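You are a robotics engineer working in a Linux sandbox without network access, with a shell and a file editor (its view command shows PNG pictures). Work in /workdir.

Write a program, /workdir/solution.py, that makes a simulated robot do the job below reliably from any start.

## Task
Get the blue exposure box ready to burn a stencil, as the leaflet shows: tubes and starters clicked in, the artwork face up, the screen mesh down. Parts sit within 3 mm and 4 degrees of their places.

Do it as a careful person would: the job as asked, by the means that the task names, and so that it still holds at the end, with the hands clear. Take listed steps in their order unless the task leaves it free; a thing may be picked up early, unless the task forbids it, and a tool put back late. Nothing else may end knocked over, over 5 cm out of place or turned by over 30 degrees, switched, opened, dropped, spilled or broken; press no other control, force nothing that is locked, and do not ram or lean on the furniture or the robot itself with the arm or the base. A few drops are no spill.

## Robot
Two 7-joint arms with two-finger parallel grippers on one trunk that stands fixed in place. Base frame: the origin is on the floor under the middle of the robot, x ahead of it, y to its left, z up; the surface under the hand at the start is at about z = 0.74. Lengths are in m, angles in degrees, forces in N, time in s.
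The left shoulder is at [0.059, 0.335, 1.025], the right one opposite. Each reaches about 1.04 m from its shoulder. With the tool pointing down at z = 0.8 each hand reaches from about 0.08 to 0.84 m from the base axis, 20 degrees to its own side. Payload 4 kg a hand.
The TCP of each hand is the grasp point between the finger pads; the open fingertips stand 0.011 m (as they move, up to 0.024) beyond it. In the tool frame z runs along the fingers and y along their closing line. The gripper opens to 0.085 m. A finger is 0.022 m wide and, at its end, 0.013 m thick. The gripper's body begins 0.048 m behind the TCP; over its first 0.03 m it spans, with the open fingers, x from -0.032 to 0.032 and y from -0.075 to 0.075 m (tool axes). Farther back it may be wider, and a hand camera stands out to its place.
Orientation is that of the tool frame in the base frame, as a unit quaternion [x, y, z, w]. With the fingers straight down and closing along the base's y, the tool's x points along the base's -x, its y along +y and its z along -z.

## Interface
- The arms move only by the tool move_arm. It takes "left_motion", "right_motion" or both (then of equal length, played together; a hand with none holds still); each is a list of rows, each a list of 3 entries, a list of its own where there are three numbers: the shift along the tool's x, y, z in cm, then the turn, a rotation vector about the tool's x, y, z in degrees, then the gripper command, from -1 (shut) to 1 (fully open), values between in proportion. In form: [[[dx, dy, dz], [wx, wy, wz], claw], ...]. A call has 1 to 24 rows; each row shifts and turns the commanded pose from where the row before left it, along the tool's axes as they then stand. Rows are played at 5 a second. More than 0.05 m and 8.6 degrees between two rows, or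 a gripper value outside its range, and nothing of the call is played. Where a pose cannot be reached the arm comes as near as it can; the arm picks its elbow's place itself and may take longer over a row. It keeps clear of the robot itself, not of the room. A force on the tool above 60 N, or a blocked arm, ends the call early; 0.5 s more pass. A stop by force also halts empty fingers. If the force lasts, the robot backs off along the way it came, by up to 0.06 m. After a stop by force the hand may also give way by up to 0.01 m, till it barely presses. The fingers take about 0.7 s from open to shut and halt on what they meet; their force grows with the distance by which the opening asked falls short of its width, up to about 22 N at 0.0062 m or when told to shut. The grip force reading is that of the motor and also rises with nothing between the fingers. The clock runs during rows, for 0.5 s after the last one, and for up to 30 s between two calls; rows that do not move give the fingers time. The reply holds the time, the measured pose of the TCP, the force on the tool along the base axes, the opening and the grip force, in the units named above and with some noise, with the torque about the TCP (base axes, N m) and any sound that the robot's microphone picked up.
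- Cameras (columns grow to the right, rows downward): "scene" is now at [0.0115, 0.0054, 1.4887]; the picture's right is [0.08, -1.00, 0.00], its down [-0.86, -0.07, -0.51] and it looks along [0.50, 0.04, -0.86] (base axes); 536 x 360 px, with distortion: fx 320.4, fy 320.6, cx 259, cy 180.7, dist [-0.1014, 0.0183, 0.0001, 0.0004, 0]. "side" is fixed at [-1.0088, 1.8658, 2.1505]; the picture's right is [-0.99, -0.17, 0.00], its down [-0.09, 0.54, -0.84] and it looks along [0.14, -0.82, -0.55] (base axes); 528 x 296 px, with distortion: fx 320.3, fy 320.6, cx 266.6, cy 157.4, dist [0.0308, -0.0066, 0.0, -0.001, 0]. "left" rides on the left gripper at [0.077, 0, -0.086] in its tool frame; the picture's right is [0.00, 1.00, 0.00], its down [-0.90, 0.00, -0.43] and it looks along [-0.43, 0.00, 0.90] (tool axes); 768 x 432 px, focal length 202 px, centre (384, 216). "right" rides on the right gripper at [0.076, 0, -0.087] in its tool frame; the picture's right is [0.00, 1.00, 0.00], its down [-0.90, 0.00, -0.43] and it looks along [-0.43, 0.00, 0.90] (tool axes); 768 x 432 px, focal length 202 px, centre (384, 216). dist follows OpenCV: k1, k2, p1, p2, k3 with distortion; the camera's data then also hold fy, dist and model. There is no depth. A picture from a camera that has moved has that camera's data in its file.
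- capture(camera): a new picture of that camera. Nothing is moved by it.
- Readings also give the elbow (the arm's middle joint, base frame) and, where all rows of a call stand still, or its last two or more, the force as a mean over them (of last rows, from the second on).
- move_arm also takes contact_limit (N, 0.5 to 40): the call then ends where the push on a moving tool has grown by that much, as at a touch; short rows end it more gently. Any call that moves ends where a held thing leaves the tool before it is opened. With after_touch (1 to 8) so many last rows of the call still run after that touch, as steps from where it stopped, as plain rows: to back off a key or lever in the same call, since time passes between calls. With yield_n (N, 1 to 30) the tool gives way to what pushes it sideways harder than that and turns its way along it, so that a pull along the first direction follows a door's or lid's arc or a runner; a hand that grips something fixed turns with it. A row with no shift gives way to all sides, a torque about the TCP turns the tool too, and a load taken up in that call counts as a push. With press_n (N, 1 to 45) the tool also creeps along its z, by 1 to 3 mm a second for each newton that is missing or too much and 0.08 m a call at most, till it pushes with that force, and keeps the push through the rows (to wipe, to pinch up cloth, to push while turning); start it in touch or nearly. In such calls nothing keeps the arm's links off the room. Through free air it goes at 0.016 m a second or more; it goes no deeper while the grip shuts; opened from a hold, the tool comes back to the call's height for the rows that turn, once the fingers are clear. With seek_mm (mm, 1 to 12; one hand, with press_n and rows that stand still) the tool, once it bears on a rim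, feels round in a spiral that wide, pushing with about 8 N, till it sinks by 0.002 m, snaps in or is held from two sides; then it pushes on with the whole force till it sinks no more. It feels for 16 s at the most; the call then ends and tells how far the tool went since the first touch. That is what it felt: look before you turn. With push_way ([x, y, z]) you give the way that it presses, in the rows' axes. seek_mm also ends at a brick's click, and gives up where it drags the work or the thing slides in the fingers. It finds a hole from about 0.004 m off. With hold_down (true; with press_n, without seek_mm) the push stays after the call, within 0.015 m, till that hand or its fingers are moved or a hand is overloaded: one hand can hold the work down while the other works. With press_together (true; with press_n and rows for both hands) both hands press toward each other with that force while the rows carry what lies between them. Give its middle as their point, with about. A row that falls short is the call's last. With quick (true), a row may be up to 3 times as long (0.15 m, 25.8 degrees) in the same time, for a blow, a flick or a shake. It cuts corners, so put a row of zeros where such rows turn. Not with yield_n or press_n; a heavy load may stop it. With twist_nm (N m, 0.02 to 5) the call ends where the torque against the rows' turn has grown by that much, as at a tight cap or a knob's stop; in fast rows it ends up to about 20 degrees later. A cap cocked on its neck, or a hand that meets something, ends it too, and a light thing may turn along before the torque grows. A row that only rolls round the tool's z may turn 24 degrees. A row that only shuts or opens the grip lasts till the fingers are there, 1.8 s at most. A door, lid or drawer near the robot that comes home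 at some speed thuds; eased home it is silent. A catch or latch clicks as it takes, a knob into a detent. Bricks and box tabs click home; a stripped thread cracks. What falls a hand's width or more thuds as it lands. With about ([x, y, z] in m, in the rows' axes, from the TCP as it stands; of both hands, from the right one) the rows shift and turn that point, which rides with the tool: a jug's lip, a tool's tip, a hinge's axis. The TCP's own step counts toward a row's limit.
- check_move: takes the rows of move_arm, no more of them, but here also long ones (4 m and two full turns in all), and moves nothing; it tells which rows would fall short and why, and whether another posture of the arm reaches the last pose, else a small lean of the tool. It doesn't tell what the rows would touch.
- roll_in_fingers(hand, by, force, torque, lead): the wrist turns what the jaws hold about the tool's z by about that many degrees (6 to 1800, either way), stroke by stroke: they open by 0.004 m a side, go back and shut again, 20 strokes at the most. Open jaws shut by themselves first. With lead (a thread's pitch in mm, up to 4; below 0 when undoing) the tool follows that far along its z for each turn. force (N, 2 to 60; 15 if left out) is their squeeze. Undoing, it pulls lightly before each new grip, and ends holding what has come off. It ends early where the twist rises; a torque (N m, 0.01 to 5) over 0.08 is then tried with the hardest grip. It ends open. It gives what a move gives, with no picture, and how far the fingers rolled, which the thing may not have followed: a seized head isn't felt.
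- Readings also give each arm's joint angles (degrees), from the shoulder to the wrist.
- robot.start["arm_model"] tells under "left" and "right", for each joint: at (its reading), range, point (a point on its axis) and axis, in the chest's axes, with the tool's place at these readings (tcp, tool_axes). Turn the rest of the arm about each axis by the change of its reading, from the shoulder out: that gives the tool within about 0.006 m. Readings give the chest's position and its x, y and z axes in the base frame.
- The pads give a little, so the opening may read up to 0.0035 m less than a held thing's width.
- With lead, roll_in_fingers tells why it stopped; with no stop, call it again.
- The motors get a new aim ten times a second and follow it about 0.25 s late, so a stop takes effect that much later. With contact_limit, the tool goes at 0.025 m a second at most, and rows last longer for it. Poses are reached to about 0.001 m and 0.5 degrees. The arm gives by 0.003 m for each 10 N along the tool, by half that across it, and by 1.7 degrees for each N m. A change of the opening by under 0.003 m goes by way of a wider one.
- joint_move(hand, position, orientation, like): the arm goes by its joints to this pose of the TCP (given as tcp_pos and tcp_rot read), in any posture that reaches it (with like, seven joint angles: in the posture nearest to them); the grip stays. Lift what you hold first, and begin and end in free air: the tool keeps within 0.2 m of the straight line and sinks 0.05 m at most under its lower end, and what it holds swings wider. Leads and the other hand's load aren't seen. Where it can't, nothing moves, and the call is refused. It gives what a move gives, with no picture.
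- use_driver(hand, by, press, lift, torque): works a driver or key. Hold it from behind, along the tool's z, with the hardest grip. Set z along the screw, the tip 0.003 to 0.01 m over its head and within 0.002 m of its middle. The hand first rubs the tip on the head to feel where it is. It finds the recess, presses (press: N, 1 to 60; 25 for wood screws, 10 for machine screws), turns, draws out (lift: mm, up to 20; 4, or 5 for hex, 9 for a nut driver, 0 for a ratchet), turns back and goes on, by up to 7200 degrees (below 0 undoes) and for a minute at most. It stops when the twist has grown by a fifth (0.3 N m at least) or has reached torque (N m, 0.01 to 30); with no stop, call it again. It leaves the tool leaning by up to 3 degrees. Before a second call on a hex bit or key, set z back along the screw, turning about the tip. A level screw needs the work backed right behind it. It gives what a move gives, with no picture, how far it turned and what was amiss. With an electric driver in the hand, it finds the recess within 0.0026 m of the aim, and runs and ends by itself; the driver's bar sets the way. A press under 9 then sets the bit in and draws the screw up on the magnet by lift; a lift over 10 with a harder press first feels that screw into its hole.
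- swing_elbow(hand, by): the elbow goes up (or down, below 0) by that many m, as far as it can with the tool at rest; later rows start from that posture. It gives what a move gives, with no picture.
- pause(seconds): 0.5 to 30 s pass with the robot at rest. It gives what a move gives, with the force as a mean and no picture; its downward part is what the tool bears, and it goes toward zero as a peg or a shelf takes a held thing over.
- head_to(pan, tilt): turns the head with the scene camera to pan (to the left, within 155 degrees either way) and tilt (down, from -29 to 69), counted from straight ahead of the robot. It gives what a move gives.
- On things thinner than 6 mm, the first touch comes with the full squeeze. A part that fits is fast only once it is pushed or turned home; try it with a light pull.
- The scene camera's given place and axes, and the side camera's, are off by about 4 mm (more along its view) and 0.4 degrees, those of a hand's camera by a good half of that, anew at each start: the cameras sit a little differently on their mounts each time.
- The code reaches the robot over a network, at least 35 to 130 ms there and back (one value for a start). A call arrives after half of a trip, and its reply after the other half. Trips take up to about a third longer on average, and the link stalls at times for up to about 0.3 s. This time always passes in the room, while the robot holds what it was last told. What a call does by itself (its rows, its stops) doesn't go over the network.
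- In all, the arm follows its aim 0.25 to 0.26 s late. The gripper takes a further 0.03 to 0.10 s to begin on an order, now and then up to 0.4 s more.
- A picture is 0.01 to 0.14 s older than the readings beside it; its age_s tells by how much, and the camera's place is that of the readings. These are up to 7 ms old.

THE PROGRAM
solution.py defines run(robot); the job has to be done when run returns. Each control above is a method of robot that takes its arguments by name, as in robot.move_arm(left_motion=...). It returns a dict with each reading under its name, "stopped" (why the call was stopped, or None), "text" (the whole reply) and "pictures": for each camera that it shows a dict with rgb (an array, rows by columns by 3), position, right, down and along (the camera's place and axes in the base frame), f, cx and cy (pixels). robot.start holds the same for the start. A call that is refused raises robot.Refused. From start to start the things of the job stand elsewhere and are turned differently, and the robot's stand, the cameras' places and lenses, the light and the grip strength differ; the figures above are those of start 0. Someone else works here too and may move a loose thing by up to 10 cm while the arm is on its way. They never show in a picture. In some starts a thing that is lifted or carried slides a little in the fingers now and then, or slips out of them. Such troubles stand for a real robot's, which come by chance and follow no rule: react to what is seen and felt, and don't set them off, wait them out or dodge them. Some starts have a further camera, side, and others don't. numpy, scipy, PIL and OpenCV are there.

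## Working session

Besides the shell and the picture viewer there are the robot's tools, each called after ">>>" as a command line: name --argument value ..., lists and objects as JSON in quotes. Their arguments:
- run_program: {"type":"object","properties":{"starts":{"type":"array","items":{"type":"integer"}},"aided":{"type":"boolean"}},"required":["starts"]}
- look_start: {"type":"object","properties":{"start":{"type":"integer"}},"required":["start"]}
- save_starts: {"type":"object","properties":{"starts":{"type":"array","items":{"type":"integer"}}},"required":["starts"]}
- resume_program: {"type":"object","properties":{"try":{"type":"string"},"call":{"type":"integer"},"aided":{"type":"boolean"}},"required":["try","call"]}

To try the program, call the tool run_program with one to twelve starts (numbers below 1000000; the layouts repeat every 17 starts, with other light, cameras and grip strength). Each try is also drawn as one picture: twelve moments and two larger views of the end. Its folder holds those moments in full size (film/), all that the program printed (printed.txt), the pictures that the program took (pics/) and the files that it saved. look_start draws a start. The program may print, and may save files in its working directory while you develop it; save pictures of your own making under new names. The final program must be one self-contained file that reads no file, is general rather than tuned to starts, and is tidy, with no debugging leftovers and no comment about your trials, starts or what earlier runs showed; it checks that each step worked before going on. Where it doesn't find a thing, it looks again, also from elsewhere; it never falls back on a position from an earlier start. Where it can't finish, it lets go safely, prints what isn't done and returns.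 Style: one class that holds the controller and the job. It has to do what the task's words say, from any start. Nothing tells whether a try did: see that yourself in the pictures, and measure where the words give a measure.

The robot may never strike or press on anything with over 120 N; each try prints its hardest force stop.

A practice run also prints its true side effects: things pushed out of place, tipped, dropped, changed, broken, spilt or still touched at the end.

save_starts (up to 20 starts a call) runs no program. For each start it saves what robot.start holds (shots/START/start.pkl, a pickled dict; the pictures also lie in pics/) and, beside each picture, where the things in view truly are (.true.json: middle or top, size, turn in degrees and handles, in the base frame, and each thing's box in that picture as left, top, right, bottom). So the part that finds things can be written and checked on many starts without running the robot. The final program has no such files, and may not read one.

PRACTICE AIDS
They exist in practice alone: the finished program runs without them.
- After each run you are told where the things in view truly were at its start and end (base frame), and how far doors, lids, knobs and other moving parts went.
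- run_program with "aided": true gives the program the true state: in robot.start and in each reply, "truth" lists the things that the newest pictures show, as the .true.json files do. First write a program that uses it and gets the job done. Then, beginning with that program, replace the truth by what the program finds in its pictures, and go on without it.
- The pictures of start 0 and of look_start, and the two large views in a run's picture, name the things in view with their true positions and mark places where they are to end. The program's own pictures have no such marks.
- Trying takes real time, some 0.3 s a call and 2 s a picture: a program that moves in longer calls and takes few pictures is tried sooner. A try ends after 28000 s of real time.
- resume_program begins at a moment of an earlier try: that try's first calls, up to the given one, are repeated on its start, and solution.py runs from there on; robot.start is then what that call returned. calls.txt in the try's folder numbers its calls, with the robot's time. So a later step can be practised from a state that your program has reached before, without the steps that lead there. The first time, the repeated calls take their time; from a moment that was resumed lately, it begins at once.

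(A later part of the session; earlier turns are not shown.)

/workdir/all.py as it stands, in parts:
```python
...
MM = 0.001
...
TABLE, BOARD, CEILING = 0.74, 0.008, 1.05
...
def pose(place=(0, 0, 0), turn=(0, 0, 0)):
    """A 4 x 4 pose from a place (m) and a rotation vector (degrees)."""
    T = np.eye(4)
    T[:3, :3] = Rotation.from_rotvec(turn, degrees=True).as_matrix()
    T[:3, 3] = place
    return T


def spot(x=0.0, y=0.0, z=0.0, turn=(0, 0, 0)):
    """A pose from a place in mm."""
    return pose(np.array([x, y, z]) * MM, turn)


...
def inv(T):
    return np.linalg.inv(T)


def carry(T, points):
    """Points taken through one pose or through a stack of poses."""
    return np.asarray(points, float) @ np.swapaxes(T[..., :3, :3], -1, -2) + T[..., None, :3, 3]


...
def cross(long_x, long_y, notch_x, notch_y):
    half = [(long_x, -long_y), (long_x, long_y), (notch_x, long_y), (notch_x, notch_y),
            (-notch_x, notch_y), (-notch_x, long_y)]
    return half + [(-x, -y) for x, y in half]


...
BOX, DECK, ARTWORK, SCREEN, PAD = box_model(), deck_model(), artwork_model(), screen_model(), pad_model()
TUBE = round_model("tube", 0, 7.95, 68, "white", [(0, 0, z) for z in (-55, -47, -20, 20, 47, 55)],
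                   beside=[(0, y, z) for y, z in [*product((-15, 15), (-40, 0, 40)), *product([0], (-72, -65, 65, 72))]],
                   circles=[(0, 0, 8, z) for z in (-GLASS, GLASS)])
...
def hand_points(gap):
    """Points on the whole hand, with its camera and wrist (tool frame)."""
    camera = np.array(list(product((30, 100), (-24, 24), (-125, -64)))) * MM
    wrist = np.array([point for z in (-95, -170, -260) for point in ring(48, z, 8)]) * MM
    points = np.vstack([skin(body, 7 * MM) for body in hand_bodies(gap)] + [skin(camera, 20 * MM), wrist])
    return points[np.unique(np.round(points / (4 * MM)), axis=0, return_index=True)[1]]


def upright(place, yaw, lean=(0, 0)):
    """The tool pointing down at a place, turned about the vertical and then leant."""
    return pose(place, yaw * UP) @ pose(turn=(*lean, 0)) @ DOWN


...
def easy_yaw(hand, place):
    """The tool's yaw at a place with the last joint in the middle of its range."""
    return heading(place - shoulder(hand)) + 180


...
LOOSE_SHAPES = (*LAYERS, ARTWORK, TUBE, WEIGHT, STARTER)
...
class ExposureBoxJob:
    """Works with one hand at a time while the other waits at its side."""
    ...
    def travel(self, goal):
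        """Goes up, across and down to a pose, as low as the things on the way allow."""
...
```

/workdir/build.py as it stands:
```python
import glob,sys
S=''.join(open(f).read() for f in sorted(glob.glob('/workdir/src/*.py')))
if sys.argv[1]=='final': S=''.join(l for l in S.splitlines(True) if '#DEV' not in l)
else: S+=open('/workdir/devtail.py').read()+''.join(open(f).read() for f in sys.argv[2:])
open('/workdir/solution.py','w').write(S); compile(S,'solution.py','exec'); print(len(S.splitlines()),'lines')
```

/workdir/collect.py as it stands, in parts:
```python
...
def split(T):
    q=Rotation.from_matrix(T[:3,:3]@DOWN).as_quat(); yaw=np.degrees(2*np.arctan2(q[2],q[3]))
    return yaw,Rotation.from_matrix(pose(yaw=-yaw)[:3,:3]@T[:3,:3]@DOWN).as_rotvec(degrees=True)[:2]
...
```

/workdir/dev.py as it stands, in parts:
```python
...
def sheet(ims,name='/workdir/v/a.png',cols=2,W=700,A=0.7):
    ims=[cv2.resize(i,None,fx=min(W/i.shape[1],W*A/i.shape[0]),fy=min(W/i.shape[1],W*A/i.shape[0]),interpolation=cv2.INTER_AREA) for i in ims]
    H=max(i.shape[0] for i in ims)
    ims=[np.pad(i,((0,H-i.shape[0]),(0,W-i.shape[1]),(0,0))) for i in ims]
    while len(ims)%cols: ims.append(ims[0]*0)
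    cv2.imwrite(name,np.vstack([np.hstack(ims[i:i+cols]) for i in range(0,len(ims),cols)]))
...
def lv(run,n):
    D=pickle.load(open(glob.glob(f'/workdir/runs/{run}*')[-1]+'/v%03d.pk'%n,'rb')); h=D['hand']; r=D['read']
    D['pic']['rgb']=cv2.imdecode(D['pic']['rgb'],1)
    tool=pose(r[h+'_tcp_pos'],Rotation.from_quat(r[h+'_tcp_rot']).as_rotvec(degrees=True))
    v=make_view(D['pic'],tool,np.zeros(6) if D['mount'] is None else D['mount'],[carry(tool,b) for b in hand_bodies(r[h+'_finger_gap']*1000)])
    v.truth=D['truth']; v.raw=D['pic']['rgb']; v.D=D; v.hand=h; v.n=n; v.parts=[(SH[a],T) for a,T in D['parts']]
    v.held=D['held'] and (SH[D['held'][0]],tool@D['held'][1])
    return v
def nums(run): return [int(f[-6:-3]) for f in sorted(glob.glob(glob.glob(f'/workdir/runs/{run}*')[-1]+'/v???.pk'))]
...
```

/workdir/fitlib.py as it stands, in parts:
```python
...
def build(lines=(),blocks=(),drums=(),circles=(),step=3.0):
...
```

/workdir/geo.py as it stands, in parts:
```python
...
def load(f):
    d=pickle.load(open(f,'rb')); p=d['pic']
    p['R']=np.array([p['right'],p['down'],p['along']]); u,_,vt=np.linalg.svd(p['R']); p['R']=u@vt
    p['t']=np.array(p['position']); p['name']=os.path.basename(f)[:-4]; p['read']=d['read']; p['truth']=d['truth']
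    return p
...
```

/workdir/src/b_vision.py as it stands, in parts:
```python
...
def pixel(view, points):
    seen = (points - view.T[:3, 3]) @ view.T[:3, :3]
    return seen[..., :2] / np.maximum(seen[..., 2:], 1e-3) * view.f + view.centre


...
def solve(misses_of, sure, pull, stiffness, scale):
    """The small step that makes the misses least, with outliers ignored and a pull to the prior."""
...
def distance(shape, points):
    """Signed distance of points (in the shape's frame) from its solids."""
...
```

```bash
cd /workdir && python -c "
import pickle,numpy as np
s=pickle.load(open('shots/0/start.pkl','rb'))
for h in ('left','right'):
    m=s['arm_model'][h]
    print(h, m)
"; ls runs | tail -30; cat sw.py mkres.py extra.py lg.sh summ.sh ends.py
```

```text
left {'at': [-12.39, 31.49, -51.17, 78.29, 24.3, 81.49, 141.92], 'range': [[-175.0, 175.0], [-126.0, 126.0], [-175.0, 175.0], [2.0, 145.0], [-175.0, 175.0], [-117.0, 117.0], [-175.0, 175.0]], 'point': [[0.06, 0.33, -0.1284], [0.0588, 0.3353, 0.0], [0.1648, 0.3651, 0.1794], [0.2689, 0.3838, 0.3614], [0.4279, 0.2519, 0.3332], [0.5103, 0.1871, 0.3176], [0.5102, 0.187, 0.1501]], 'axis': [[0.0, 0.0, -1.0], [-0.2146, 0.9767, 0.0], [0.5102, 0.1121, 0.8527], [0.5142, 0.755, -0.4069], [0.7786, -0.6099, -0.1476], [0.6167, 0.7872, 0.0001], [0.0003, -0.0001, -1.0]], 'slides': [False, False, False, False, False, False, False], 'tcp': [0.5103, 0.187, 0.0081], 'tool_axes': [[-1.0, -0.0001, -0.0003], [-0.0001, 1.0, -0.0001], [0.0003, -0.0001, -1.0]]}
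right {'at': [-13.64, 31.57, -50.79, 81.71, 24.49, 78.16, 142.06], 'range': [[-175.0, 175.0], [-126.0, 126.0], [-175.0, 175.0], [2.0, 145.0], [-175.0, 175.0], [-117.0, 117.0], [-175.0, 175.0]], 'point': [[0.06, -0.33, -0.1284], [0.0587, -0.3352, 0.0], [0.1643, -0.3674, 0.1793], [0.2681, -0.3885, 0.3611], [0.4259, -0.2582, 0.321], [0.5076, -0.1943, 0.2994], [0.5076, -0.1941, 0.1319]], 'axis': [[0.0, 0.0, 1.0], [0.2358, 0.9718, 0.0], [-0.5087, 0.1235, -0.852], [-0.4925, 0.77, 0.4056], [-0.7722, -0.6016, 0.2046], [-0.6146, 0.7888, -0.0001], [-0.0006, -0.0002, 1.0]], 'slides': [False, False, False, False, False, False, False], 'tcp': [0.5077, -0.1941, -0.0101], 'tool_axes': [[-1.0, 0.0003, -0.0006], [0.0003, 1.0, 0.0003], [0.0006, 0.0002, -1.0]]}
010_start30
010_start31
010_start32
010_start33
012_start34
012_start37
013_start34
013_start35
013_start36
013_start37
013_start38
013_start39
014_start41
014_start49
014_start50
015_start51
015_start52
015_start53
015_start54
015_start55
015_start56
016_start57
016_start58
016_start59
016_start60
016_start61
016_start62
017_start59
018_start61
019_start61
import sys,glob,pickle,numpy as np
from scipy.spatial.transform import Rotation
np.set_printoptions(precision=2,suppress=True,linewidth=200)
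def swivel(r,h):
    S=np.array([0.059,0.335*(1 if h=='left' else -1),1.025]); z=Rotation.from_quat(r[h+'_tcp_rot']).as_matrix()[:,2]
    W=np.array(r[h+'_tcp_pos'])-0.3095*z-S; n=np.cross([0,0,1],W); n/=np.linalg.norm(n)
    return (np.array(r[h+'_elbow'])-S)@n,np.hypot(*W[:2]),W[2]
if __name__=='__main__':
  for d in sorted(glob.glob(f'/workdir/runs/{sys.argv[1]}*')):
    out=[]
    for f in sorted(glob.glob(d+'/v*.pk')):
        D=pickle.load(open(f,'rb')); h=D['hand']; r=D['read']; s=swivel(r,h)
        out.append((int(f[-6:-3]),h[0],s,r[h+'_joint angles'],r[h+'_elbow'],r[h+'_tcp_pos']))
    if len(sys.argv)>2:
        for n,h,s,J,E,P in out:
            if int(sys.argv[2])<=n<=int(sys.argv[3]): print(n,h,np.array(s),np.round(J).astype(int),np.array(E),np.array(P))
    else:
        m=max(out,key=lambda o:abs(o[2][0])); print(d[-11:],'max side %.2f at %d%s'%(m[2][0],m[0],m[1]),np.round(m[3]).astype(int),'p90 %.2f'%np.percentile([abs(o[2][0]) for o in out],90),'minJ2 %d'%min(o[3][1] for o in out))
# mkres.py RUN:CALL[:STATE[:seats[:code]]] ... -> res.py (DEVMAIN that restores the job's state by the clock)
import sys,pickle,base64,zlib,glob,re
T={}
for a in sys.argv[1:]:
    p=a.split(':',4)+['']*3; run,call=p[0],int(p[1]); st=int(p[2] or call)
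    S=pickle.load(open(f'runs/{run}/s%03d.pk'%st,'rb'))
    clock=float(open(f'runs/{run}/calls.txt').read().splitlines()[call-1].split()[1])
    vs=[f for f in sorted(glob.glob(f'runs/{run}/v*.pk')) if int(f[-6:-3])<=call]
    S['hand']=pickle.load(open(vs[-1],'rb'))['hand']; S['seats']=int(p[3] or 99); S['code']=p[4]; S['call']=call
    T[clock]=S
open('res.py','w').write('''
import base64, zlib
_T = pickle.loads(zlib.decompress(base64.b64decode(%r)))
def DEVMAIN(job):
    S = _T[min(_T, key=lambda c: abs(c - job.robot.start['clock']))]; SH = {s.name: s for s in (BOX, *LOOSE_SHAPES)}
    _S.calls = S['call']
    job.hand, job.mounts, job.clutter = S['hand'], S['mounts'], S['clutter']
    job.stack, job.loose = ([SimpleNamespace(shape=SH[a], T=T) for a, T in S[k]] for k in ('stack', 'loose'))
    job.reading = job.robot.pause(seconds=0.5)
    del SEATS[len(job.stack) - 1 + S['seats']:]
    job.work(eval(S['code']) if S['code'] else None)
'''%base64.b64encode(zlib.compress(pickle.dumps(T))))

def lost(job, name):
    part = [p for p in job.loose if p.shape.name == name][0]
    part.T = pose(job.tool()[:3, 3]) @ pose(-part.T[:3, 3]) @ part.T
    return Setback('lost', part)
# lg.sh RUN [from] [to] : a log without the routine lines
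awk -v a=${2:-0} -v b=${3:-9999} '$1>=a && $1<=b' runs/$1*/log.txt | grep -vE "confirm (box|deck|screen|pad) 0\.[6-9]|found (deck|screen|pad|artwork)" | sed 's/stopped in row \([0-9]*\).*now l[a-z]*/row \1/; s/stopped in row \([0-9]*\) (.*changed by.* F/row \1 F/; s/true-prior/tp/; s/contact_limit/cl/' | cut -c1-${W:-140}
# summ.sh RUNPREFIX : compact view of the logs
for d in runs/$1*; do echo "== $d"; grep -E "SETBACK|REFUSED|LOST|MOVED|CHECK|END|Error|seek|press h|found.* up [-0]\.[0-8]|heard: (thud|pop)" $d/log.txt | grep -v "found tube" | sed 's/stopped in row.*//; s/  held.*MOVED/ MOVED/' | awk '/CHECK/{c=c" "substr($3,1,3) $4"/"$6; next} {if(c)print c; c=""; print substr($0,1,130)} END{if(c)print c}'; done
# ends.py RUNPREFIX : true offsets of the seated parts from the box's nominal places (aided runs)
import sys,glob,pickle,numpy as np
np.set_printoptions(precision=1,suppress=True,linewidth=200)
for d in sorted(glob.glob(f'/workdir/runs/{sys.argv[1]}*')):
    out={}
    for f in sorted(glob.glob(d+'/v*.pk')):
        tr=pickle.load(open(f,'rb'))['truth'] or []
        box=[t for t in tr if t['name']=='exposure box']
        if box: B=box[0]
        elif not out: continue
        a=np.radians(B['yaw']); R=np.array([[np.cos(a),np.sin(a),0],[-np.sin(a),np.cos(a),0],[0,0,1]])
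        out['b']=0
        for t in tr:
            if 'size' not in t: continue
            p=R@(np.array(t['centre'])-B['centre'])*1000+[0,0,31]
            n=t['name'].split()[-1]
            if n in('box','board','leaflet') or abs(p[0])>80 or abs(p[1])>70: continue
            k=n+({'tube':'AB'[int(p[1]<25)],'starter':'AB'[int(p[0]>0)],'weight':'AB'[int(p[0]>0)]}.get(n,''))
            nom={'tubeA':(0,46),'tubeB':(0,4),'starterA':(-45.2,-46.4),'starterB':(45.2,-46.4),'weightA':(-42.8,0),'weightB':(42.8,0)}.get(k,(0,0))
            out[k]='%s(%.1f %.1f z%.0f%s)'%(k[:3],p[0]-nom[0],p[1]-nom[1],p[2],'' if n in('starter','weight') else ' y%d'%((t['yaw']-B['yaw']+90)%180-90))
    print(d[-7:],' '.join(v for k,v in out.items() if k!='b'))
```

```bash
cd /workdir && cat runs/019_start61/log.txt | cut -c1-260 | tail -70; grep -rl check_move runs/*/calls.txt | head
```

```text
282     > {} heard: thud F [-0.4, 0.7, -0.2]
288 found tube 0.44 [ 0.44 -0.06  0.75] up 0.02 e(-0.1 0.2 -1.4)
288 SETBACK no tube was found that a hand can take to its seat
304 joint_move [-16.  10.  13.  94.  -2.  76.  73.]
316 stack box 0.75 e(-0.7 0.2 -0.7)
316 found tube 0.44 [ 0.44 -0.06  0.75] up 0.01 e(-0.1 0.4 -2.2)
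316 SETBACK no tube was found that a hand can take to its seat
343 stack box 0.78 e(-0.7 0.4 -0.1)
343 found tube 0.48 [ 0.44 -0.06  0.75] up 0.00 e(-0.6 0.0 -1.2)
343 SETBACK no tube was found that a hand can take to its seat
370 stack box 0.72 e(-0.8 0.3 -0.8)
370 found tube 0.40 [ 0.44 -0.06  0.75] up -0.02 e(0.4 0.6 -0.6)
370 plan tube right 139.7 [-0.02  0.    0.02] gc 0.8 tilt 19 roll 114
374  confirm tube 0.45 272 [1.6 0.2 -1.0|1.5 0.5 -0.7] e(0.3 -0.7 -1.8)
374 plan tube right 142.5 [-0.02  0.   -0.  ] gc 1.9 tilt 30 roll -74
377  confirm tube 0.46 410 [0.0 0.2 0.0|0.3 -0.2 0.3] e(0.1 -0.5 -2.2)
381     > {'contact_limit': 4} stopped in row 4 (right hand): the force on the tool changed by as much as was asked; the commanded pose now l F [-0.5, -2.0, 0.7]
381  at grip True [-0.1 0.0 0.1|0.3 0.6 -16.1]
382  ROOM [-0.   -0.01  0.05] [-1.9, -2.3, 3.1] [-0.55 -0.78 -0.28]
383 plan tube left 146.9 [-0.02  0.   -0.03] gc 5.0 tilt 31 roll 7
385     > {} the right upper arm leant on something, up to 115 N / stopped in row 13 (right hand): the arm was blocked (upper arm on something outside); the commanded pose is no F [-0.6, -0.4, 0.6] J [110 -43  70 101  40  93   3]
385 SETBACK the right arm didn't get where it was sent
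387     > {} the right upper arm leant on something, up to 109 N / stopped in row 5 (right hand): the arm was blocked (upper arm on something outside); the commanded pose is now F [-0.2, -0.1, -0.6] J [108 -42  72 101  42  94  16]
387 SETBACK the right arm didn't get where it was sent
389     > {} the right upper arm leant on something, up to 49 N F [-0.8, 0.2, 0.0] J [107 -44  72 100  42  95  20]
390     > {'hand': 'right', 'position': [0.4015, -0.4136, 1.0539], 'orientation': [0.88, 0.474, -0.002, 0.01], 'like': [-7, 5, 0, 100, 0, 75, 70]} the right upper arm leant on something, up to 66 N / stopped (right hand): the arm was blocked (upper arm on some
390 joint_move [105. -41.  73. 100.  40.  93.  23.]
390 END real 745 s, sim 889.6
```

```bash
cd /workdir && head -c 1500 runs/019_start61/calls.txt; echo; sed -n 1,12p runs/016_start61/calls.txt | cut -c1-300; ls runs/019_start61 | head -50; python sw.py 019 0 999
```

```text
1 2.0 s swing_elbow
2 7.1 s move_arm
3 8.3 s swing_elbow
4 13.5 s move_arm
5 14.5 s move_arm
6 16.7 s move_arm
7 16.8 s capture
8 18.1 s move_arm
9 18.2 s capture
10 20.8 s move_arm
11 20.9 s capture
12 22.4 s move_arm
13 22.4 s capture
14 25.3 s move_arm
15 25.4 s capture
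16 26.9 s move_arm
17 27.0 s capture
18 30.7 s move_arm
19 32.9 s move_arm
20 33.0 s capture
21 34.5 s move_arm
22 34.5 s capture
23 37.0 s move_arm
24 37.1 s capture
25 38.6 s move_arm
26 38.6 s capture
27 41.5 s move_arm
28 41.6 s capture
29 43.0 s move_arm
30 43.1 s capture
31 60.3 s move_arm
32 65.1 s move_arm
33 65.2 s capture
34 68.5 s move_arm
35 68.5 s capture
36 71.5 s move_arm
37 71.5 s capture
38 74.9 s move_arm
39 74.9 s capture
40 85.5 s move_arm
41 88.9 s move_arm
42 90.8 s joint_move
43 95.5 s move_arm
44 95.5 s capture
45 98.6 s move_arm
46 98.7 s capture
47 102.0 s move_arm
48 102.0 s capture
49 105.3 s move_arm
50 105.4 s capture
51 140.4 s move_arm
52 140.4 s capture
53 141.8 s move_arm
54 141.9 s capture
55 146.8 s move_arm
56 146.9 s capture
57 149.4 s move_arm
58 150.4 s move_arm
59 151.4 s move_arm
60 153.6 s move_arm
61 155.4 s move_arm
62 168.1 s move_arm
63 168.2 s capture
64 169.6 s move_arm
65 169.7 s capture
66 175.1 s move_arm
67 175.2 s capture
68 177.7 s move_arm
69 178.7 s move_arm
70 179.7 s move_arm
71 182.2 s move_arm
72 183.8 s move_arm
73 185.6 s move_arm
74 191.3 s move_arm
75 192.9 s move_arm
76 193.0 s capture
77 196.1 s move_arm
78 196.1 s capture
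79 198.9 s move_ar
1 2.0 s swing_elbow
2 7.1 s move_arm
3 8.3 s swing_elbow
4 13.5 s move_arm
5 14.5 s move_arm
6 16.7 s move_arm
7 16.8 s capture
8 18.1 s move_arm
9 18.2 s capture
10 20.8 s move_arm
11 20.9 s capture
12 22.4 s move_arm
calls.txt
film
film.png
log.txt
pics
printed.txt
s288.pk
s316.pk
s343.pk
s370.pk
solution.py
v284.pk
v286.pk
v288.pk
v292.pk
v294.pk
v296.pk
v298.pk
v300.pk
v302.pk
v306.pk
v308.pk
v310.pk
v312.pk
v314.pk
v316.pk
v320.pk
v322.pk
v324.pk
v326.pk
v328.pk
v330.pk
v333.pk
v335.pk
v337.pk
v339.pk
v341.pk
v343.pk
v347.pk
v349.pk
v351.pk
v353.pk
v355.pk
v357.pk
v360.pk
v362.pk
v364.pk
v366.pk
v368.pk
v370.pk
284 l [0.08 0.55 0.23] [ 27  41 -31  71  20  73  99] [0.31 0.21 1.35] [ 0.47 -0.04  0.95]
286 l [0.02 0.51 0.23] [42 32 -5 81  3 67 -2] [0.23 0.19 1.38] [ 0.42 -0.03  0.95]
288 l [-0.05  0.56  0.23] [  60   38   23   72  -15   73 -102] [0.19 0.11 1.35] [ 0.43 -0.08  0.95]
292 l [-0.02  0.42  0.34] [-10  16  18  87  -5  77 119] [0.18 0.36 1.43] [0.45 0.5  1.05]
294 l [-0.03  0.46  0.33] [-10  22  17  80  -6  80 118] [0.22 0.36 1.41] [0.49 0.5  1.05]
296 l [-0.02  0.49  0.33] [10 25 11 73 -4 82 90] [0.24 0.3  1.4 ] [0.55 0.3  1.05]
298 l [-0.02  0.53  0.33] [ 9 31 12 64 -7 86 92] [0.28 0.3  1.38] [0.59 0.3  1.05]
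300 l [-0.01  0.46  0.34] [36 20  8 81 -3 79 62] [0.18 0.25 1.42] [0.45 0.1  1.05]
302 l [-0.01  0.49  0.33] [33 25  8 74 -4 81 65] [0.21 0.24 1.41] [0.49 0.1  1.05]
306 r [-0.01  0.4   0.33] [-19  14  -8  90   2  76 101] [ 0.15 -0.37  1.44] [ 0.45 -0.42  1.05]
308 r [-0.01  0.44  0.34] [-18  19  -8  83   2  78 100] [ 0.19 -0.37  1.42] [ 0.49 -0.42  1.05]
310 r [-0.03  0.5   0.33] [  6  28 -12  70   6  82  72] [ 0.25 -0.32  1.4 ] [ 0.55 -0.22  1.05]
312 r [-0.03  0.54  0.33] [  6  33 -12  60   6  87  74] [ 0.29 -0.31  1.38] [ 0.59 -0.22  1.05]
314 r [-0.04  0.5   0.33] [ 29  27 -16  71   7  82  46] [ 0.23 -0.24  1.4 ] [ 0.45 -0.02  1.05]
316 r [-0.03  0.54  0.33] [ 28  32 -15  63   8  86  48] [ 0.26 -0.23  1.38] [ 0.49 -0.02  1.05]
320 l [0.   0.5  0.33] [-20  27   0  71   0  83 110] [0.23 0.4  1.4 ] [0.53 0.5  1.05]
322 l [0.   0.54 0.33] [-19  32   0  62   0  86 109] [0.27 0.4  1.38] [0.57 0.5  1.05]
324 l [0.01 0.57 0.34] [ 2 38 -2 52  2 91 86] [0.31 0.33 1.36] [0.63 0.3  1.05]
326 l [0.01 0.61 0.33] [ 2 45 -2 38  2 97 87] [0.36 0.32 1.32] [0.67 0.3  1.05]
328 l [0.01 0.53 0.34] [24 30 -3 65  2 85 63] [0.25 0.25 1.39] [0.53 0.1  1.05]
330 l [0.01 0.56 0.33] [23 36 -3 55  2 89 65] [0.29 0.24 1.37] [0.57 0.1  1.05]
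333 r [-0.01  0.48  0.33] [-13  24  -3  75   1  81 100] [ 0.23 -0.37  1.41] [ 0.53 -0.42  1.05]
335 r [-0.    0.52  0.33] [-11  29  -1  67   1  84 100] [ 0.26 -0.37  1.39] [ 0.57 -0.42  1.05]
337 r [-0.01  0.58  0.33] [ 9 40 -3 49  2 92 78] [ 0.33 -0.29  1.35] [ 0.63 -0.22  1.05]
339 r [-0.01  0.62  0.33] [ 9 48 -3 33  2 99 79] [ 0.37 -0.28  1.31] [ 0.67 -0.22  1.05]
341 r [-0.01  0.57  0.34] [31 36 -5 55  3 89 55] [ 0.27 -0.21  1.37] [ 0.53 -0.02  1.05]
343 r [-0.01  0.6   0.33] [29 42 -5 44  3 94 57] [ 0.31 -0.2   1.34] [ 0.57 -0.02  1.05]
347 l [-0.01  0.37  0.33] [-20   9  10  96  -2  75 120] [0.12 0.36 1.44] [0.39 0.5  1.05]
349 l [-0.02  0.41  0.33] [-15  14  12  89  -3  77 118] [0.16 0.36 1.43] [0.43 0.5  1.05]
351 l [-0.    0.43  0.33] [ 6 17  3 86 -1 77 87] [0.18 0.32 1.43] [0.49 0.3  1.05]
353 l [-0.    0.47  0.34] [ 5 22  3 77 -1 80 88] [0.22 0.32 1.41] [0.53 0.3  1.05]
355 l [0.01 0.41 0.33] [29 14 -7 90  2 76 54] [0.15 0.28 1.44] [0.39 0.1  1.05]
357 l [0.01 0.44 0.33] [27 18 -6 84  2 78 57] [0.17 0.28 1.43] [0.43 0.1  1.05]
360 r [0.01 0.34 0.33] [ -8   5   8 100  -1  74 106] [ 0.1  -0.34  1.45] [ 0.39 -0.42  1.05]
362 r [0.01 0.38 0.33] [ -8  11   8  94  -1  76 106] [ 0.14 -0.35  1.44] [ 0.43 -0.42  1.05]
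364 r [-0.    0.45  0.34] [15 19  1 83 -1 78 76] [ 0.19 -0.3   1.42] [ 0.49 -0.22  1.05]
366 r [0.   0.48 0.33] [14 24  1 75  0 81 77] [ 0.23 -0.29  1.41] [ 0.53 -0.22  1.05]
368 r [-0.01  0.46  0.33] [39 20 -6 81  2 78 45] [ 0.18 -0.24  1.42] [ 0.39 -0.02  1.05]
370 r [-0.02  0.49  0.33] [36 24 -6 75  2 81 48] [ 0.2  -0.23  1.41] [ 0.43 -0.02  1.05]
372 r [-0.05  0.43  0.11] [ 10  34 -17 107 -14  34 135] [ 0.29 -0.3   1.37] [ 0.46 -0.07  0.84]
374 r [-0.06  0.39  0.11] [  2  31 -21 115 -15  30 140] [ 0.28 -0.33  1.39] [ 0.43 -0.11  0.84]
377 r [0.16 0.35 0.05] [ 87  44  49 127 -62   7 -31] [ 0.08 -0.04  1.32] [ 0.42 -0.06  0.81]
```

```bash
cd /workdir && cat dev.py | head -80; cat > ik.py <<'E'
import pickle,numpy as np
from scipy.spatial.transform import Rotation as R
M=pickle.load(open('/workdir/shots/0/start.pkl','rb'))['arm_model']; CH=np.array([0,0,1.0246])
def fk(h,q):
    m=M[h]; Rm=np.eye(3); t=np.zeros(3); P=[];A=[]
    for a,p,d in zip(np.array(m['axis']),np.array(m['point']),np.radians(np.array(q)-m['at'])):
        P.append(Rm@p+t+CH); A.append(Rm@a)
        r=R.from_rotvec(a*d).as_matrix(); t=Rm@(p-r@p)+t; Rm=Rm@r
    T=np.eye(4); T[:3,3]=Rm@m['tcp']+t+CH; T[:3,:3]=Rm@np.array(m['tool_axes']).T
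    return T,np.array(P),np.array(A)
def follow(h,q,poses,w=np.ones(7),damp=1e-4):
    q=np.array(q,float); out=[]; lo,hi=np.array(M[h]['range']).T
    for G in poses:
        for _ in range(6):
            T,P,A=fk(h,q); J=np.vstack([A.T*0.3,np.cross(A,T[:3,3]-P).T])*w
            e=np.r_[R.from_matrix(G[:3,:3]@T[:3,:3].T).as_rotvec()*0.3,G[:3,3]-T[:3,3]]
            d=w*(J.T@np.linalg.solve(J@J.T+damp*np.eye(6),e)); d/=max(1,np.abs(d).max()/0.1)
            q=np.clip(q+np.degrees(d),lo,hi)
        out.append(q)
    return np.array(out)
E
cat > q9.py <<'E'
import sys,glob; sys.argv=['x']
exec(open('/workdir/build.py').read().split('if sys.argv')[0]); 
exec(''.join(l for l in S.splitlines(True) if '#DEV' not in l))
from ik import *
np.set_printoptions(precision=2,suppress=True,linewidth=200)
def rd(n,run='019_start61'):
    D=pickle.load(open(f'/workdir/runs/{run}/v{n:03d}.pk','rb')); return D
class Fake:
    start={}
def path(D,goal):
    j=ExposureBoxJob(Fake()); j.hand=D['hand']; j.reading=D['read']
    SH={s.name:s for s in (BOX,*LOOSE_SHAPES)}; j.stack=[SimpleNamespace(shape=SH[a],T=T) for a,T in D['parts']]
    out=[]; j.move=lambda poses:out.extend(poses)
    try: j.travel(goal)
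    except Setback: pass
    return out
def tool(D):
    h=D['hand']; return pose(D['read'][h+'_tcp_pos'],Rotation.from_quat(D['read'][h+'_tcp_rot']).as_rotvec(degrees=True))
if __name__=='__main__':
  for a,b in ((284,286),(286,288),(294,296),(298,300),(308,310),(312,314),(370,372),(374,377)):
    A_,B_=rd(a),rd(b); h=A_['hand']; q=A_['read'][h+'_joint angles']
    print(a,np.round(q),'->',np.round(B_['read'][h+'_joint angles']),np.round(follow(h,q,path(A_,tool(B_)))[-1]))
  D=rd(377); place=np.array([0.4,0.04-0.46,CEILING]); print(np.round(follow('right',D['read']['right_joint angles'],path(D,upright(place,easy_yaw('right',place)+70))))[::4])
E
python q9.py
```

```text
import glob,pickle,sys,time,os,re
SRC=''.join(open(f).read() for f in sorted(glob.glob('/workdir/src/*.py')))
exec(compile(SRC,'/workdir/all.py','exec')); open('/workdir/all.py','w').write(SRC)
log=lambda *a:None; ERR=lambda *a:""; keep=dump=log
np.set_printoptions(precision=2,suppress=True,linewidth=200)
NAMES={'box':'exposure box','deck':'window deck','artwork':'artwork plate','screen':'coated screen','pad':'pressure pad','tube':'lamp tube','starter':'lamp starter','weight':'ring weight'}
MID={'box':31,'deck':15.5,'artwork':3,'screen':10,'pad':27.5,'tube':0,'starter':0,'weight':0}
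def loadv(f,mount=None):
    D=pickle.load(open(f,'rb')); h=D['hand']; r=D['read']
    tool=pose(r[h+'_tcp_pos'],Rotation.from_quat(r[h+'_tcp_rot']).as_rotvec(degrees=True))
    v=make_view(D['pic'],tool,np.zeros(6) if mount is None else mount[h],[carry(tool,b) for b in hand_bodies(r[h+'_finger_gap']*1000)])
    v.hand=h; v.truth=D['truth']; v.name=os.path.basename(f)[:-4]; v.raw=D['pic']['rgb']; v.D=D
    return v
def truths(views):
    out={}
    for v in views:
        for t in v.truth or []:
            if 'size' in t: out[t['name'],tuple(t['centre'])]=t
    return list(out.values())
def err(shape,T,tr):
    c=carry(T,[[0,0,MID[shape.name]*MM]])[0]
    ts=[t for t in tr if t['name']==NAMES[shape.name]]
    if not ts: return np.full(3,999.),0,None
    t=min(ts,key=lambda t:np.linalg.norm(c-t['centre']))
    if shape.name=='tube': a=wrap(2*(heading(T[:3,2])-t['yaw']))/2
    elif shape.round: a=min(angle(T[:3,2],UP),angle(T[:3,2],-UP))-t['tilt']
    elif shape.name=='box': a=wrap(heading(T[:3,0])-t['yaw'])
    else: a=wrap(2*(heading(T[:3,0])-t['yaw']))/2
    return (c-t['centre'])*1000,a,t
def draw(v,items,S=2,crop=True,others=()):
    im=cv2.resize(v.raw[:,:,::-1],None,fx=S,fy=S,interpolation=cv2.INTER_CUBIC); U=[]
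    im[cv2.resize(v.free,None,fx=S,fy=S)<0.5]+=np.array([40,0,0],np.uint8)
    for sh,T in items:
        P,n=visible(v,sh,T,others)
        if not len(P): continue
        m=match(v,T,P,n,1.5); uv=pixel(v,carry(T,P)); U.append(uv)
        for p,o,s in zip(uv,m.off,m.sure):
            cv2.circle(im,tuple(((p+0.5)*S-0.5).round().astype(int)),0 if S<3 else 1,(0,255,0) if s>0.5 and abs(o)<0.8 else (0,0,255),-1)
    if crop and U:
        uv=np.vstack(U); lo=np.maximum((uv.min(0)-20)*S,0).astype(int); hi=((uv.max(0)+20)*S).astype(int); im=im[lo[1]:hi[1],lo[0]:hi[0]]
    return im
def sheet(ims,name='/workdir/v/a.png',cols=2,W=700,A=0.7):
    ims=[cv2.resize(i,None,fx=min(W/i.shape[1],W*A/i.shape[0]),fy=min(W/i.shape[1],W*A/i.shape[0]),interpolation=cv2.INTER_AREA) for i in ims]
    H=max(i.shape[0] for i in ims)
    ims=[np.pad(i,((0,H-i.shape[0]),(0,W-i.shape[1]),(0,0))) for i in ims]
    while len(ims)%cols: ims.append(ims[0]*0)
    cv2.imwrite(name,np.vstack([np.hstack(ims[i:i+cols]) for i in range(0,len(ims),cols)]))
def rundir(s): return [d for d in sorted(glob.glob(f'/workdir/runs/*_start{s}')) if glob.glob(d+'/*survey*')][0]
SH={s.name:s for s in (BOX,DECK,SCREEN,PAD,ARTWORK,TUBE,STARTER,WEIGHT)}
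def allv(s):
    m=pickle.load(open(rundir(s)+'/mount.pk','rb'))
    return [loadv(f,m) for f in sorted(glob.glob(rundir(s)+'/*.pkl'))]
def tpose(sh,t):
    if sh is TUBE: return pose(t['centre'],[0,0,t['yaw']])@pose(turn=(0,90,0))
    return pose(np.array(t['centre'])-[0,0,MID[sh.name]*MM],[0,0,t['yaw']])
def lv(run,n):
    D=pickle.load(open(glob.glob(f'/workdir/runs/{run}*')[-1]+'/v%03d.pk'%n,'rb')); h=D['hand']; r=D['read']
    D['pic']['rgb']=cv2.imdecode(D['pic']['rgb'],1)
    tool=pose(r[h+'_tcp_pos'],Rotation.from_quat(r[h+'_tcp_rot']).as_rotvec(degrees=True))
    v=make_view(D['pic'],tool,np.zeros(6) if D['mount'] is None else D['mount'],[carry(tool,b) for b in hand_bodies(r[h+'_finger_gap']*1000)])
    v.truth=D['truth']; v.raw=D['pic']['rgb']; v.D=D; v.hand=h; v.n=n; v.parts=[(SH[a],T) for a,T in D['parts']]
    v.held=D['held'] and (SH[D['held'][0]],tool@D['held'][1])
    return v
def nums(run): return [int(f[-6:-3]) for f in sorted(glob.glob(glob.glob(f'/workdir/runs/{run}*')[-1]+'/v???.pk'))]
S6=lambda s:'[%.1f %.1f %.1f|%.1f %.1f %.1f]'%(*np.degrees(s[:3]),*(s[3:]*1000))
def state(run,n):
    S=pickle.load(open(glob.glob(f'/workdir/runs/{run}*')[-1]+'/s%03d.pk'%n,'rb'))
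    job=ExposureBoxJob(SimpleNamespace(start={})); job.hand=S['hand']; job.mounts=S['mounts']; job.clutter=S['clutter']
    job.stack=[SimpleNamespace(shape=SH[a],T=T) for a,T in S['stack']]; job.loose=[SimpleNamespace(shape=SH[a],T=T) for a,T in S['loose']]
    return job
def mapim(job,S=4):
    H=np.maximum(job.clutter,0); K=heights_of(job.others())
    im=np.dstack([np.clip((K-0.72)/0.12,0,1)*(K>0),np.clip((K-0.72)/0.12,0,1)*(K>0),np.clip((H-0.66)/0.25,0,1)])*255
    return cv2.resize(im[30:210,30:340][::-1,::-1].astype(np.uint8),None,fx=S,fy=S,interpolation=cv2.INTER_NEAREST)
284 [ 27.  41. -31.  71.  20.  73.  99.] -> [42. 32. -5. 81.  3. 67. -2.] [43. 32. -5. 81.  3. 67. -2.]
286 [42. 32. -5. 81.  3. 67. -2.] -> [  60.   38.   23.   72.  -15.   73. -102.] [  60.   38.   21.   72.  -14.   73. -103.]
294 [-10.  22.  17.  80.  -6.  80. 118.] -> [10. 25. 11. 73. -4. 82. 90.] [11. 25. 13. 73. -5. 82. 91.]
298 [ 9. 31. 12. 64. -7. 86. 92.] -> [36. 20.  8. 81. -3. 79. 62.] [36. 20.  8. 81. -2. 79. 62.]
308 [-18.  19.  -8.  83.   2.  78. 100.] -> [  6.  28. -12.  70.   6.  82.  72.] [  6.  28. -12.  70.   6.  82.  73.]
312 [  6.  33. -12.  60.   6.  87.  74.] -> [ 29.  27. -16.  71.   7.  82.  46.] [ 29.  27. -15.  71.   7.  82.  46.]
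370 [36. 24. -6. 75.  2. 81. 48.] -> [ 10.  34. -17. 107. -14.  34. 135.] [  9.  34. -18. 107. -13.  34. 134.]
374 [  2.  31. -21. 115. -15.  30. 140.] -> [ 87.  44.  49. 127. -62.   7. -31.] [ 90.  46.  54. 127. -72.  11. -21.]
[[ 95.  43.  62. 126. -56.  17. -35.]
 [112.  39.  93. 115. -35.  43. -46.]
 [118.  33. 102. 109. -27.  52. -45.]
 [123.  19. 108. 113. -21.  48. -29.]
 [131.  10. 121. 114. -18.  52. -11.]
 [133.   5. 130. 112. -17.  58.   8.]
 [131.   1. 133. 108. -13.  65.  23.]
 [129.  -3. 135. 105.  -8.  70.  36.]
 [127.  -5. 136. 102.  -2.  73.  48.]
 [125.  -7. 136. 100.   3.  75.  61.]]
```

```bash
cd /workdir; sh lg.sh 016_start59 100 150 | head -50; sh lg.sh 016_start61 94 140 | head -40; cat runs/017_start59/log.txt | grep -vE "confirm|found" | cut -c1-150 | head -40
```

```text
100  confirm tube 0.60 290 [0.5 -0.8 -0.1|2.1 0.2 0.1] e(-2.0 1.5 -1.8)
100 CHECK tube 2.1 mm 0.9 deg [-0.7  0.7 -1.9] [-0.7  0.7] True
100 plan tube left 7.1 [-0.02  0.   -0.03] gc 3.9 tilt 13 roll 34
107  confirm tube 0.61 306 [0.7 -0.9 0.9|-1.2 -1.0 0.1] e(0.2 -0.3 1.4)
107 plan tube left 9.3 [-0.02  0.   -0.03] gc 3.9 tilt 15 roll 33
109  confirm tube 0.62 457 [-0.0 0.0 0.1|0.1 -0.1 0.1] e(0.3 -0.4 1.4)
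113     > {'cl': 4} row 8 F [-0.2, 0.8, 0.5]
113  at grip True [-0.0 -0.2 -0.1|0.5 -0.9 -6.6]
114 plan tube right 7.8 [-0.02  0.    0.03] gc 2.1 tilt 15 roll -31
121  confirm tube 0.51 274 [1.0 -1.0 -1.3|-0.6 0.4 -2.0] e(-1.7 0.2 1.8)
121 plan tube right 9.0 [-0.02  0.    0.03] gc 3.6 tilt 7 roll -31
123  confirm tube 0.54 410 [-0.1 -0.1 -0.0|0.0 -0.1 0.1] e(-1.7 0.1 1.8)
127     > {'cl': 4} row 9 F [0.2, -0.5, 0.9]
127  at grip True [-0.2 -0.2 -0.1|0.4 -0.7 -7.0]
128 plan tube left 16.6 [-0.02  0.    0.02] gc 1.9 tilt 27 roll 35
135  confirm tube 0.59 278 [-0.8 0.8 0.9|1.6 0.6 1.6] e(-0.1 0.0 0.2)
135 plan tube left 28.0 [-0.02  0.    0.02] gc 1.9 tilt 26 roll 35
137  confirm tube 0.60 412 [-0.2 0.2 0.0|0.2 0.1 0.1] e(0.1 0.0 -0.0)
141     > {'cl': 4} row 7 F [0.9, 0.4, 0.4]
141  at grip True [0.2 0.1 0.0|-0.4 -0.4 -8.4]
142 plan tube right 38.3 [-0.02  0.   -0.02] gc 0.8 tilt 14 roll -27
149  confirm tube 0.66 304 [-0.1 0.1 20.5|-1.5 -0.1 -0.6] e(-0.6 0.5 1.4)
149 plan tube right 33.9 [-0.02  0.   -0.02] gc 0.8 tilt 13 roll -28
 94  confirm tube 0.68 304 [0.2 0.6 -0.1|2.2 -0.2 -0.8] e(-1.3 -0.4 -0.5)
 94 CHECK tube 0.8 mm 0.3 deg [-0.4  0.1 -0.7] [-0.4  0.1] True
 94 plan tube right 4.6 [-0.02  0.    0.03] gc 3.6 tilt 3 roll -23
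 98  confirm tube 0.64 272 [-0.2 0.5 -10.9|-0.2 0.2 0.6] e(-1.1 -0.4 0.9)
 98 plan tube right 7.7 [-0.02  0.    0.03] gc 3.6 tilt 6 roll -23
100  confirm tube 0.65 410 [0.1 -0.1 -0.1|0.2 0.1 0.1] e(-1.2 -0.4 0.6)
104     > {'cl': 4} row 7 F [0.5, -0.5, -0.4]
104  at grip True [-0.1 -0.1 -0.2|0.1 0.3 -8.9]
105 plan tube right 10.8 [-0.02  0.   -0.02] gc 1.8 tilt 2 roll -21
109  confirm tube 0.60 305 [0.4 -0.7 -10.6|0.3 -0.3 -0.4] e(-0.8 0.0 0.4)
109 plan tube right 13.4 [-0.02  0.   -0.02] gc 1.8 tilt 2 roll -21
111  confirm tube 0.63 456 [-0.0 0.1 0.0|-0.1 -0.0 0.0] e(-0.8 0.0 0.5)
115     > {'cl': 4} row 9 F [-0.9, 0.2, 0.4]
115  at grip True [0.0 0.4 0.0|-0.5 0.0 -6.8]
116 plan tube left 12.3 [-0.02  0.    0.02] gc 0.8 tilt 13 roll 39
123  confirm tube 0.56 276 [-0.4 1.2 18.0|0.2 -0.7 0.1] e(-0.8 0.8 0.7)
123 plan tube left 20.5 [-0.02  0.   -0.02] gc 1.9 tilt 26 roll -142
126  confirm tube 0.58 427 [0.1 -1.4 -0.2|0.3 -0.1 -0.2] e(-0.6 0.9 0.4)
130     > {'cl': 4} row 7 F [0.3, -0.8, 1.7]
130  at grip True [0.3 0.0 -0.2|-1.1 -0.3 -9.4]
131 plan tube right 37.6 [-0.02  0.    0.04] gc 5.0 tilt 24 roll 160
138  confirm tube 0.70 272 [0.1 -0.2 -16.1|0.5 1.6 -0.6] e(-0.1 -0.6 -0.4)
138 plan tube right 45.6 [-0.02  0.   -0.01] gc 3.2 tilt 24 roll -21
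101 plan tube left 7.1 [-0.02  0.   -0.03] gc 3.9 tilt 13 roll 34
108 plan tube left 9.4 [-0.02  0.   -0.03] gc 3.9 tilt 15 roll 33
114     > {'contact_limit': 4} stopped in row 8 (left hand): the force on the tool changed by as much as was asked; the commanded pose now li F [-0.6,
114  at grip True [-0.0 0.2 0.2|-0.5 -0.8 -7.8]
115  ROOM [-0.17 -0.1   0.02] [-2.8, -0.2, 7.2] [-0.03 -0.99 -0.14]
119     > {'contact_limit': 4} stopped in row 3 (left hand): the force on the tool changed by as much as was asked; the commanded pose now li F [0.0, 
119  drawn gap 0.0 [2.  8.  5.5]
121 plan tube right 8.0 [-0.02  0.    0.03] gc 2.1 tilt 15 roll -31
128 plan tube right 10.1 [-0.02  0.    0.03] gc 3.9 tilt 15 roll -30
134     > {'contact_limit': 4} stopped in row 8 (right hand): the force on the tool changed by as much as was asked; the commanded pose now l F [-0.1,
134  at grip True [0.1 -0.2 0.0|-0.2 0.6 -8.4]
135  ROOM [-0.17  0.02  0.05] [-2.2, -0.7, 7.4] [-0.04 -0.98 -0.19]
139     > {'contact_limit': 4} stopped in row 4 (right hand): the held thing left the tool; the commanded pose is now the measured one F [0.4, -1.0, 0
139  drawn gap 0.0 [1.6 8.7 4.3]
141 plan tube left 22.5 [-0.02  0.    0.01] gc 3.2 tilt 24 roll -146
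148 plan tube left 25.7 [-0.02  0.    0.02] gc 1.9 tilt 25 roll 35
155     > {'contact_limit': 4} stopped in row 9 (left hand): the force on the tool changed by as much as was asked; the commanded pose now li F [0.0, 
155  at grip True [0.1 -0.2 -0.1|-0.4 0.3 -7.0]
156  ROOM [-0.17 -0.03  0.  ] [-2.3, 1.5, 8.2] [-0.04 -1.   -0.04]
160     > {'contact_limit': 4} stopped in row 3 (left hand): the force on the tool changed by as much as was asked; the commanded pose now li F [-1.2,
160  drawn gap 14.8 [0.  8.1 0.9]
161     > {'contact_limit': 2} stopped in row 3 (left hand): the force on the tool changed by as much as was asked; the commanded pose now li F [-0.8,
163 plan tube right 21.3 [-0.02  0.    0.04] gc 5.0 tilt 24 roll -33
166 joint_move [-16.  10.  13.  95.  -2.  75.  73.]
171 plan tube right 18.7 [-0.02  0.    0.04] gc 3.9 tilt 12 roll -30
177  at grip False [-0.3 0.2 -0.1|0.7 0.0 -2.0]
179  gap 16.0
182   held 0.52 [-0.0 -0.2 -0.4|2.3 0.2 0.7] | 0.60 0.84 MOVED [0.0 2.0 0.3|-0.3 -0.0 -2.7] 102 true-prior(2.1 0.2 -3.1) tilt 86
184   held 0.65 [-0.0 -0.4 -0.1|-0.1 0.1 0.1] | 0.64 0.67  98 true-prior(1.3 0.4 1.1) tilt 86
187   held 0.84 [0.0 -0.1 -0.2|0.1 0.1 0.2] | 0.82 0.84  98 true-prior(1.7 0.2 0.9) tilt 86
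191  hover [0.4 0.4 0.0|0.1 0.1 0.4] tilt 13 roll -63
192     > {'contact_limit': 4} heard: snap / stopped in row 14 (right hand): the force on the tool changed by as much as was asked; the commanded pose
192  down True True h 0.2 [0.1 -0.1 0.0|0.0 -0.3 -0.2]
193   held 0.74 [-0.0 -0.3 -0.0|0.2 0.1 0.2] | 0.77 0.74  101 true-prior(1.4 -0.1 1.2) tilt 86
193  in seat 0.2 mm 0.3 deg h 0.0
200 CHECK tube 0.6 mm 0.1 deg [-0.   0.1 -0.6] [-0.   0.1] True
203 END real 499 s, sim 460.4
```

```bash
cd /workdir && cat > q10.py <<'E'
from dev import *
ims=[]
for run,ns in (('016_start59',(107,109,121,123)),('016_start61',(98,100,123,126))):
    for n in ns:
        v=lv(run,n); t=[(s,T) for s,T in v.parts if s is TUBE][-1]
        c=pixel(v,t[1][None,:3,3])[0].astype(int); x0,y0=max(c[0]-130,0),max(c[1]-90,0)
        ims.append(cv2.resize(v.raw[y0:y0+180,x0:x0+260,::-1],None,fx=3,fy=3,interpolation=cv2.INTER_CUBIC))
sheet(ims,cols=4,W=480)
E
python q10.py
```

```text
(no output)
```

View /workdir/v/a.png

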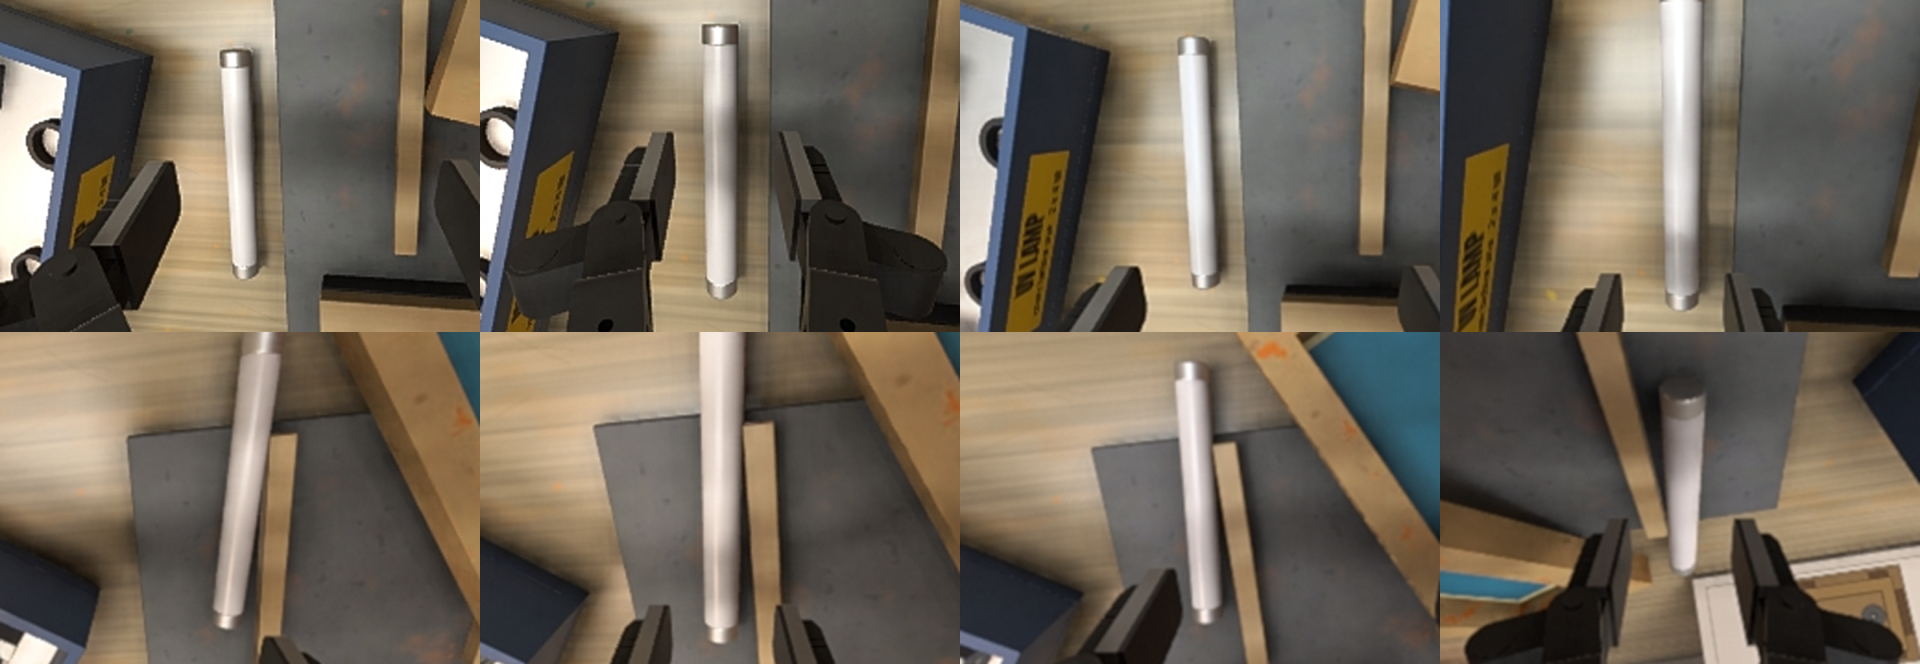

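```bash
cd /workdir && cat > q11.py <<'E'
from dev import *
for n in nums('017'):
    v=lv('017',n); t=[T for s,T in v.parts if s is TUBE][-1]; B=v.parts[0][1]
    if n in (110,130,151,173,174,172):
        for gap in (0,16,36):
            G=v.tool@spot(z=38)
            print(n,gap,[round(distance(BOX,carry(inv(B),carry(pose([0,dy*MM,0])@G,hand_points(gap)))).min()/MM,1) for dy in (0,8,16)],end=' | ')
        print(t[:3,3].round(4),[ (x['name'],x['centre']) for x in v.truth if 'tube' in x['name']][-1:])
print(nums('017'))
print([(t['name'],t.get('centre'),t.get('size'),t.get('yaw')) for t in lv('017',nums('017')[2]).truth])
E
python q11.py
```

```text
110 0 [np.float64(16.0), np.float64(12.8), np.float64(12.7)] | 110 16 [np.float64(16.0), np.float64(12.8), np.float64(9.5)] | 110 36 [np.float64(15.8), np.float64(8.2), np.float64(0.8)] | [ 0.58 -0.06  0.75] [('lamp tube', [0.584, -0.057, 0.748])]
130 0 [np.float64(24.5), np.float64(19.4), np.float64(16.3)] | 130 16 [np.float64(24.5), np.float64(19.4), np.float64(16.3)] | 130 36 [np.float64(24.5), np.float64(19.4), np.float64(16.3)] | [ 0.58 -0.06  0.75] [('lamp tube', [0.584, -0.059, 0.748])]
151 0 [np.float64(16.1), np.float64(9.8), np.float64(4.3)] | 151 16 [np.float64(16.1), np.float64(9.8), np.float64(4.3)] | 151 36 [np.float64(16.1), np.float64(9.8), np.float64(4.3)] | [ 0.58 -0.06  0.75] [('lamp tube', [0.584, -0.06, 0.748])]
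173 0 [np.float64(11.8), np.float64(7.4), np.float64(3.5)] | 173 16 [np.float64(11.8), np.float64(7.4), np.float64(3.5)] | 173 36 [np.float64(11.8), np.float64(7.4), np.float64(3.5)] | [ 0.58 -0.05  0.75] [('lamp tube', [0.585, -0.052, 0.748])]
[106, 108, 110, 126, 128, 130, 146, 148, 151, 169, 171, 173, 182, 184, 187, 193, 198, 200]
[('exposure box', [0.573, 0.107, 0.771], [0.22, 0.17, 0.062], -19.0), ('window deck', [0.666, 0.497, 0.768], [0.22, 0.17, 0.031], -20.0), ('artwork plate', [0.423, 0.434, 0.761], [0.11, 0.056, 0.006], -91.0), ('coated screen', [0.667, -0.258, 0.768], [0.18, 0.13, 0.02], 76.0), ('pressure pad', [0.477, -0.17, 0.775], [0.133, 0.083, 0.055], -90.0), ('ring weight', [0.346, 0.343, 0.756], [0.042, 0.042, 0.02], -111.0), ('ring weight', [0.434, 0.612, 0.75], [0.042, 0.042, 0.02], -25.0), ('lamp tube', [0.588, 0.15, 0.774], [0.136, 0.016, 0.016], 161.0), ('lamp tube', [0.584, -0.057, 0.748], [0.136, 0.016, 0.016], 179.0), ('lamp starter', [0.557, -0.209, 0.766], [0.021, 0.021, 0.036], -78.0), ('lamp starter', [0.546, -0.337, 0.766], [0.021, 0.021, 0.036], 109.0), ('lamp board', [0.512, -0.21, 0.75], [0.26, 0.34, 0.02], -90.0), ('leaflet', [0.858, 0.119, 0.873], [0.42, 0.193, 0.265], -96.0)]
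```

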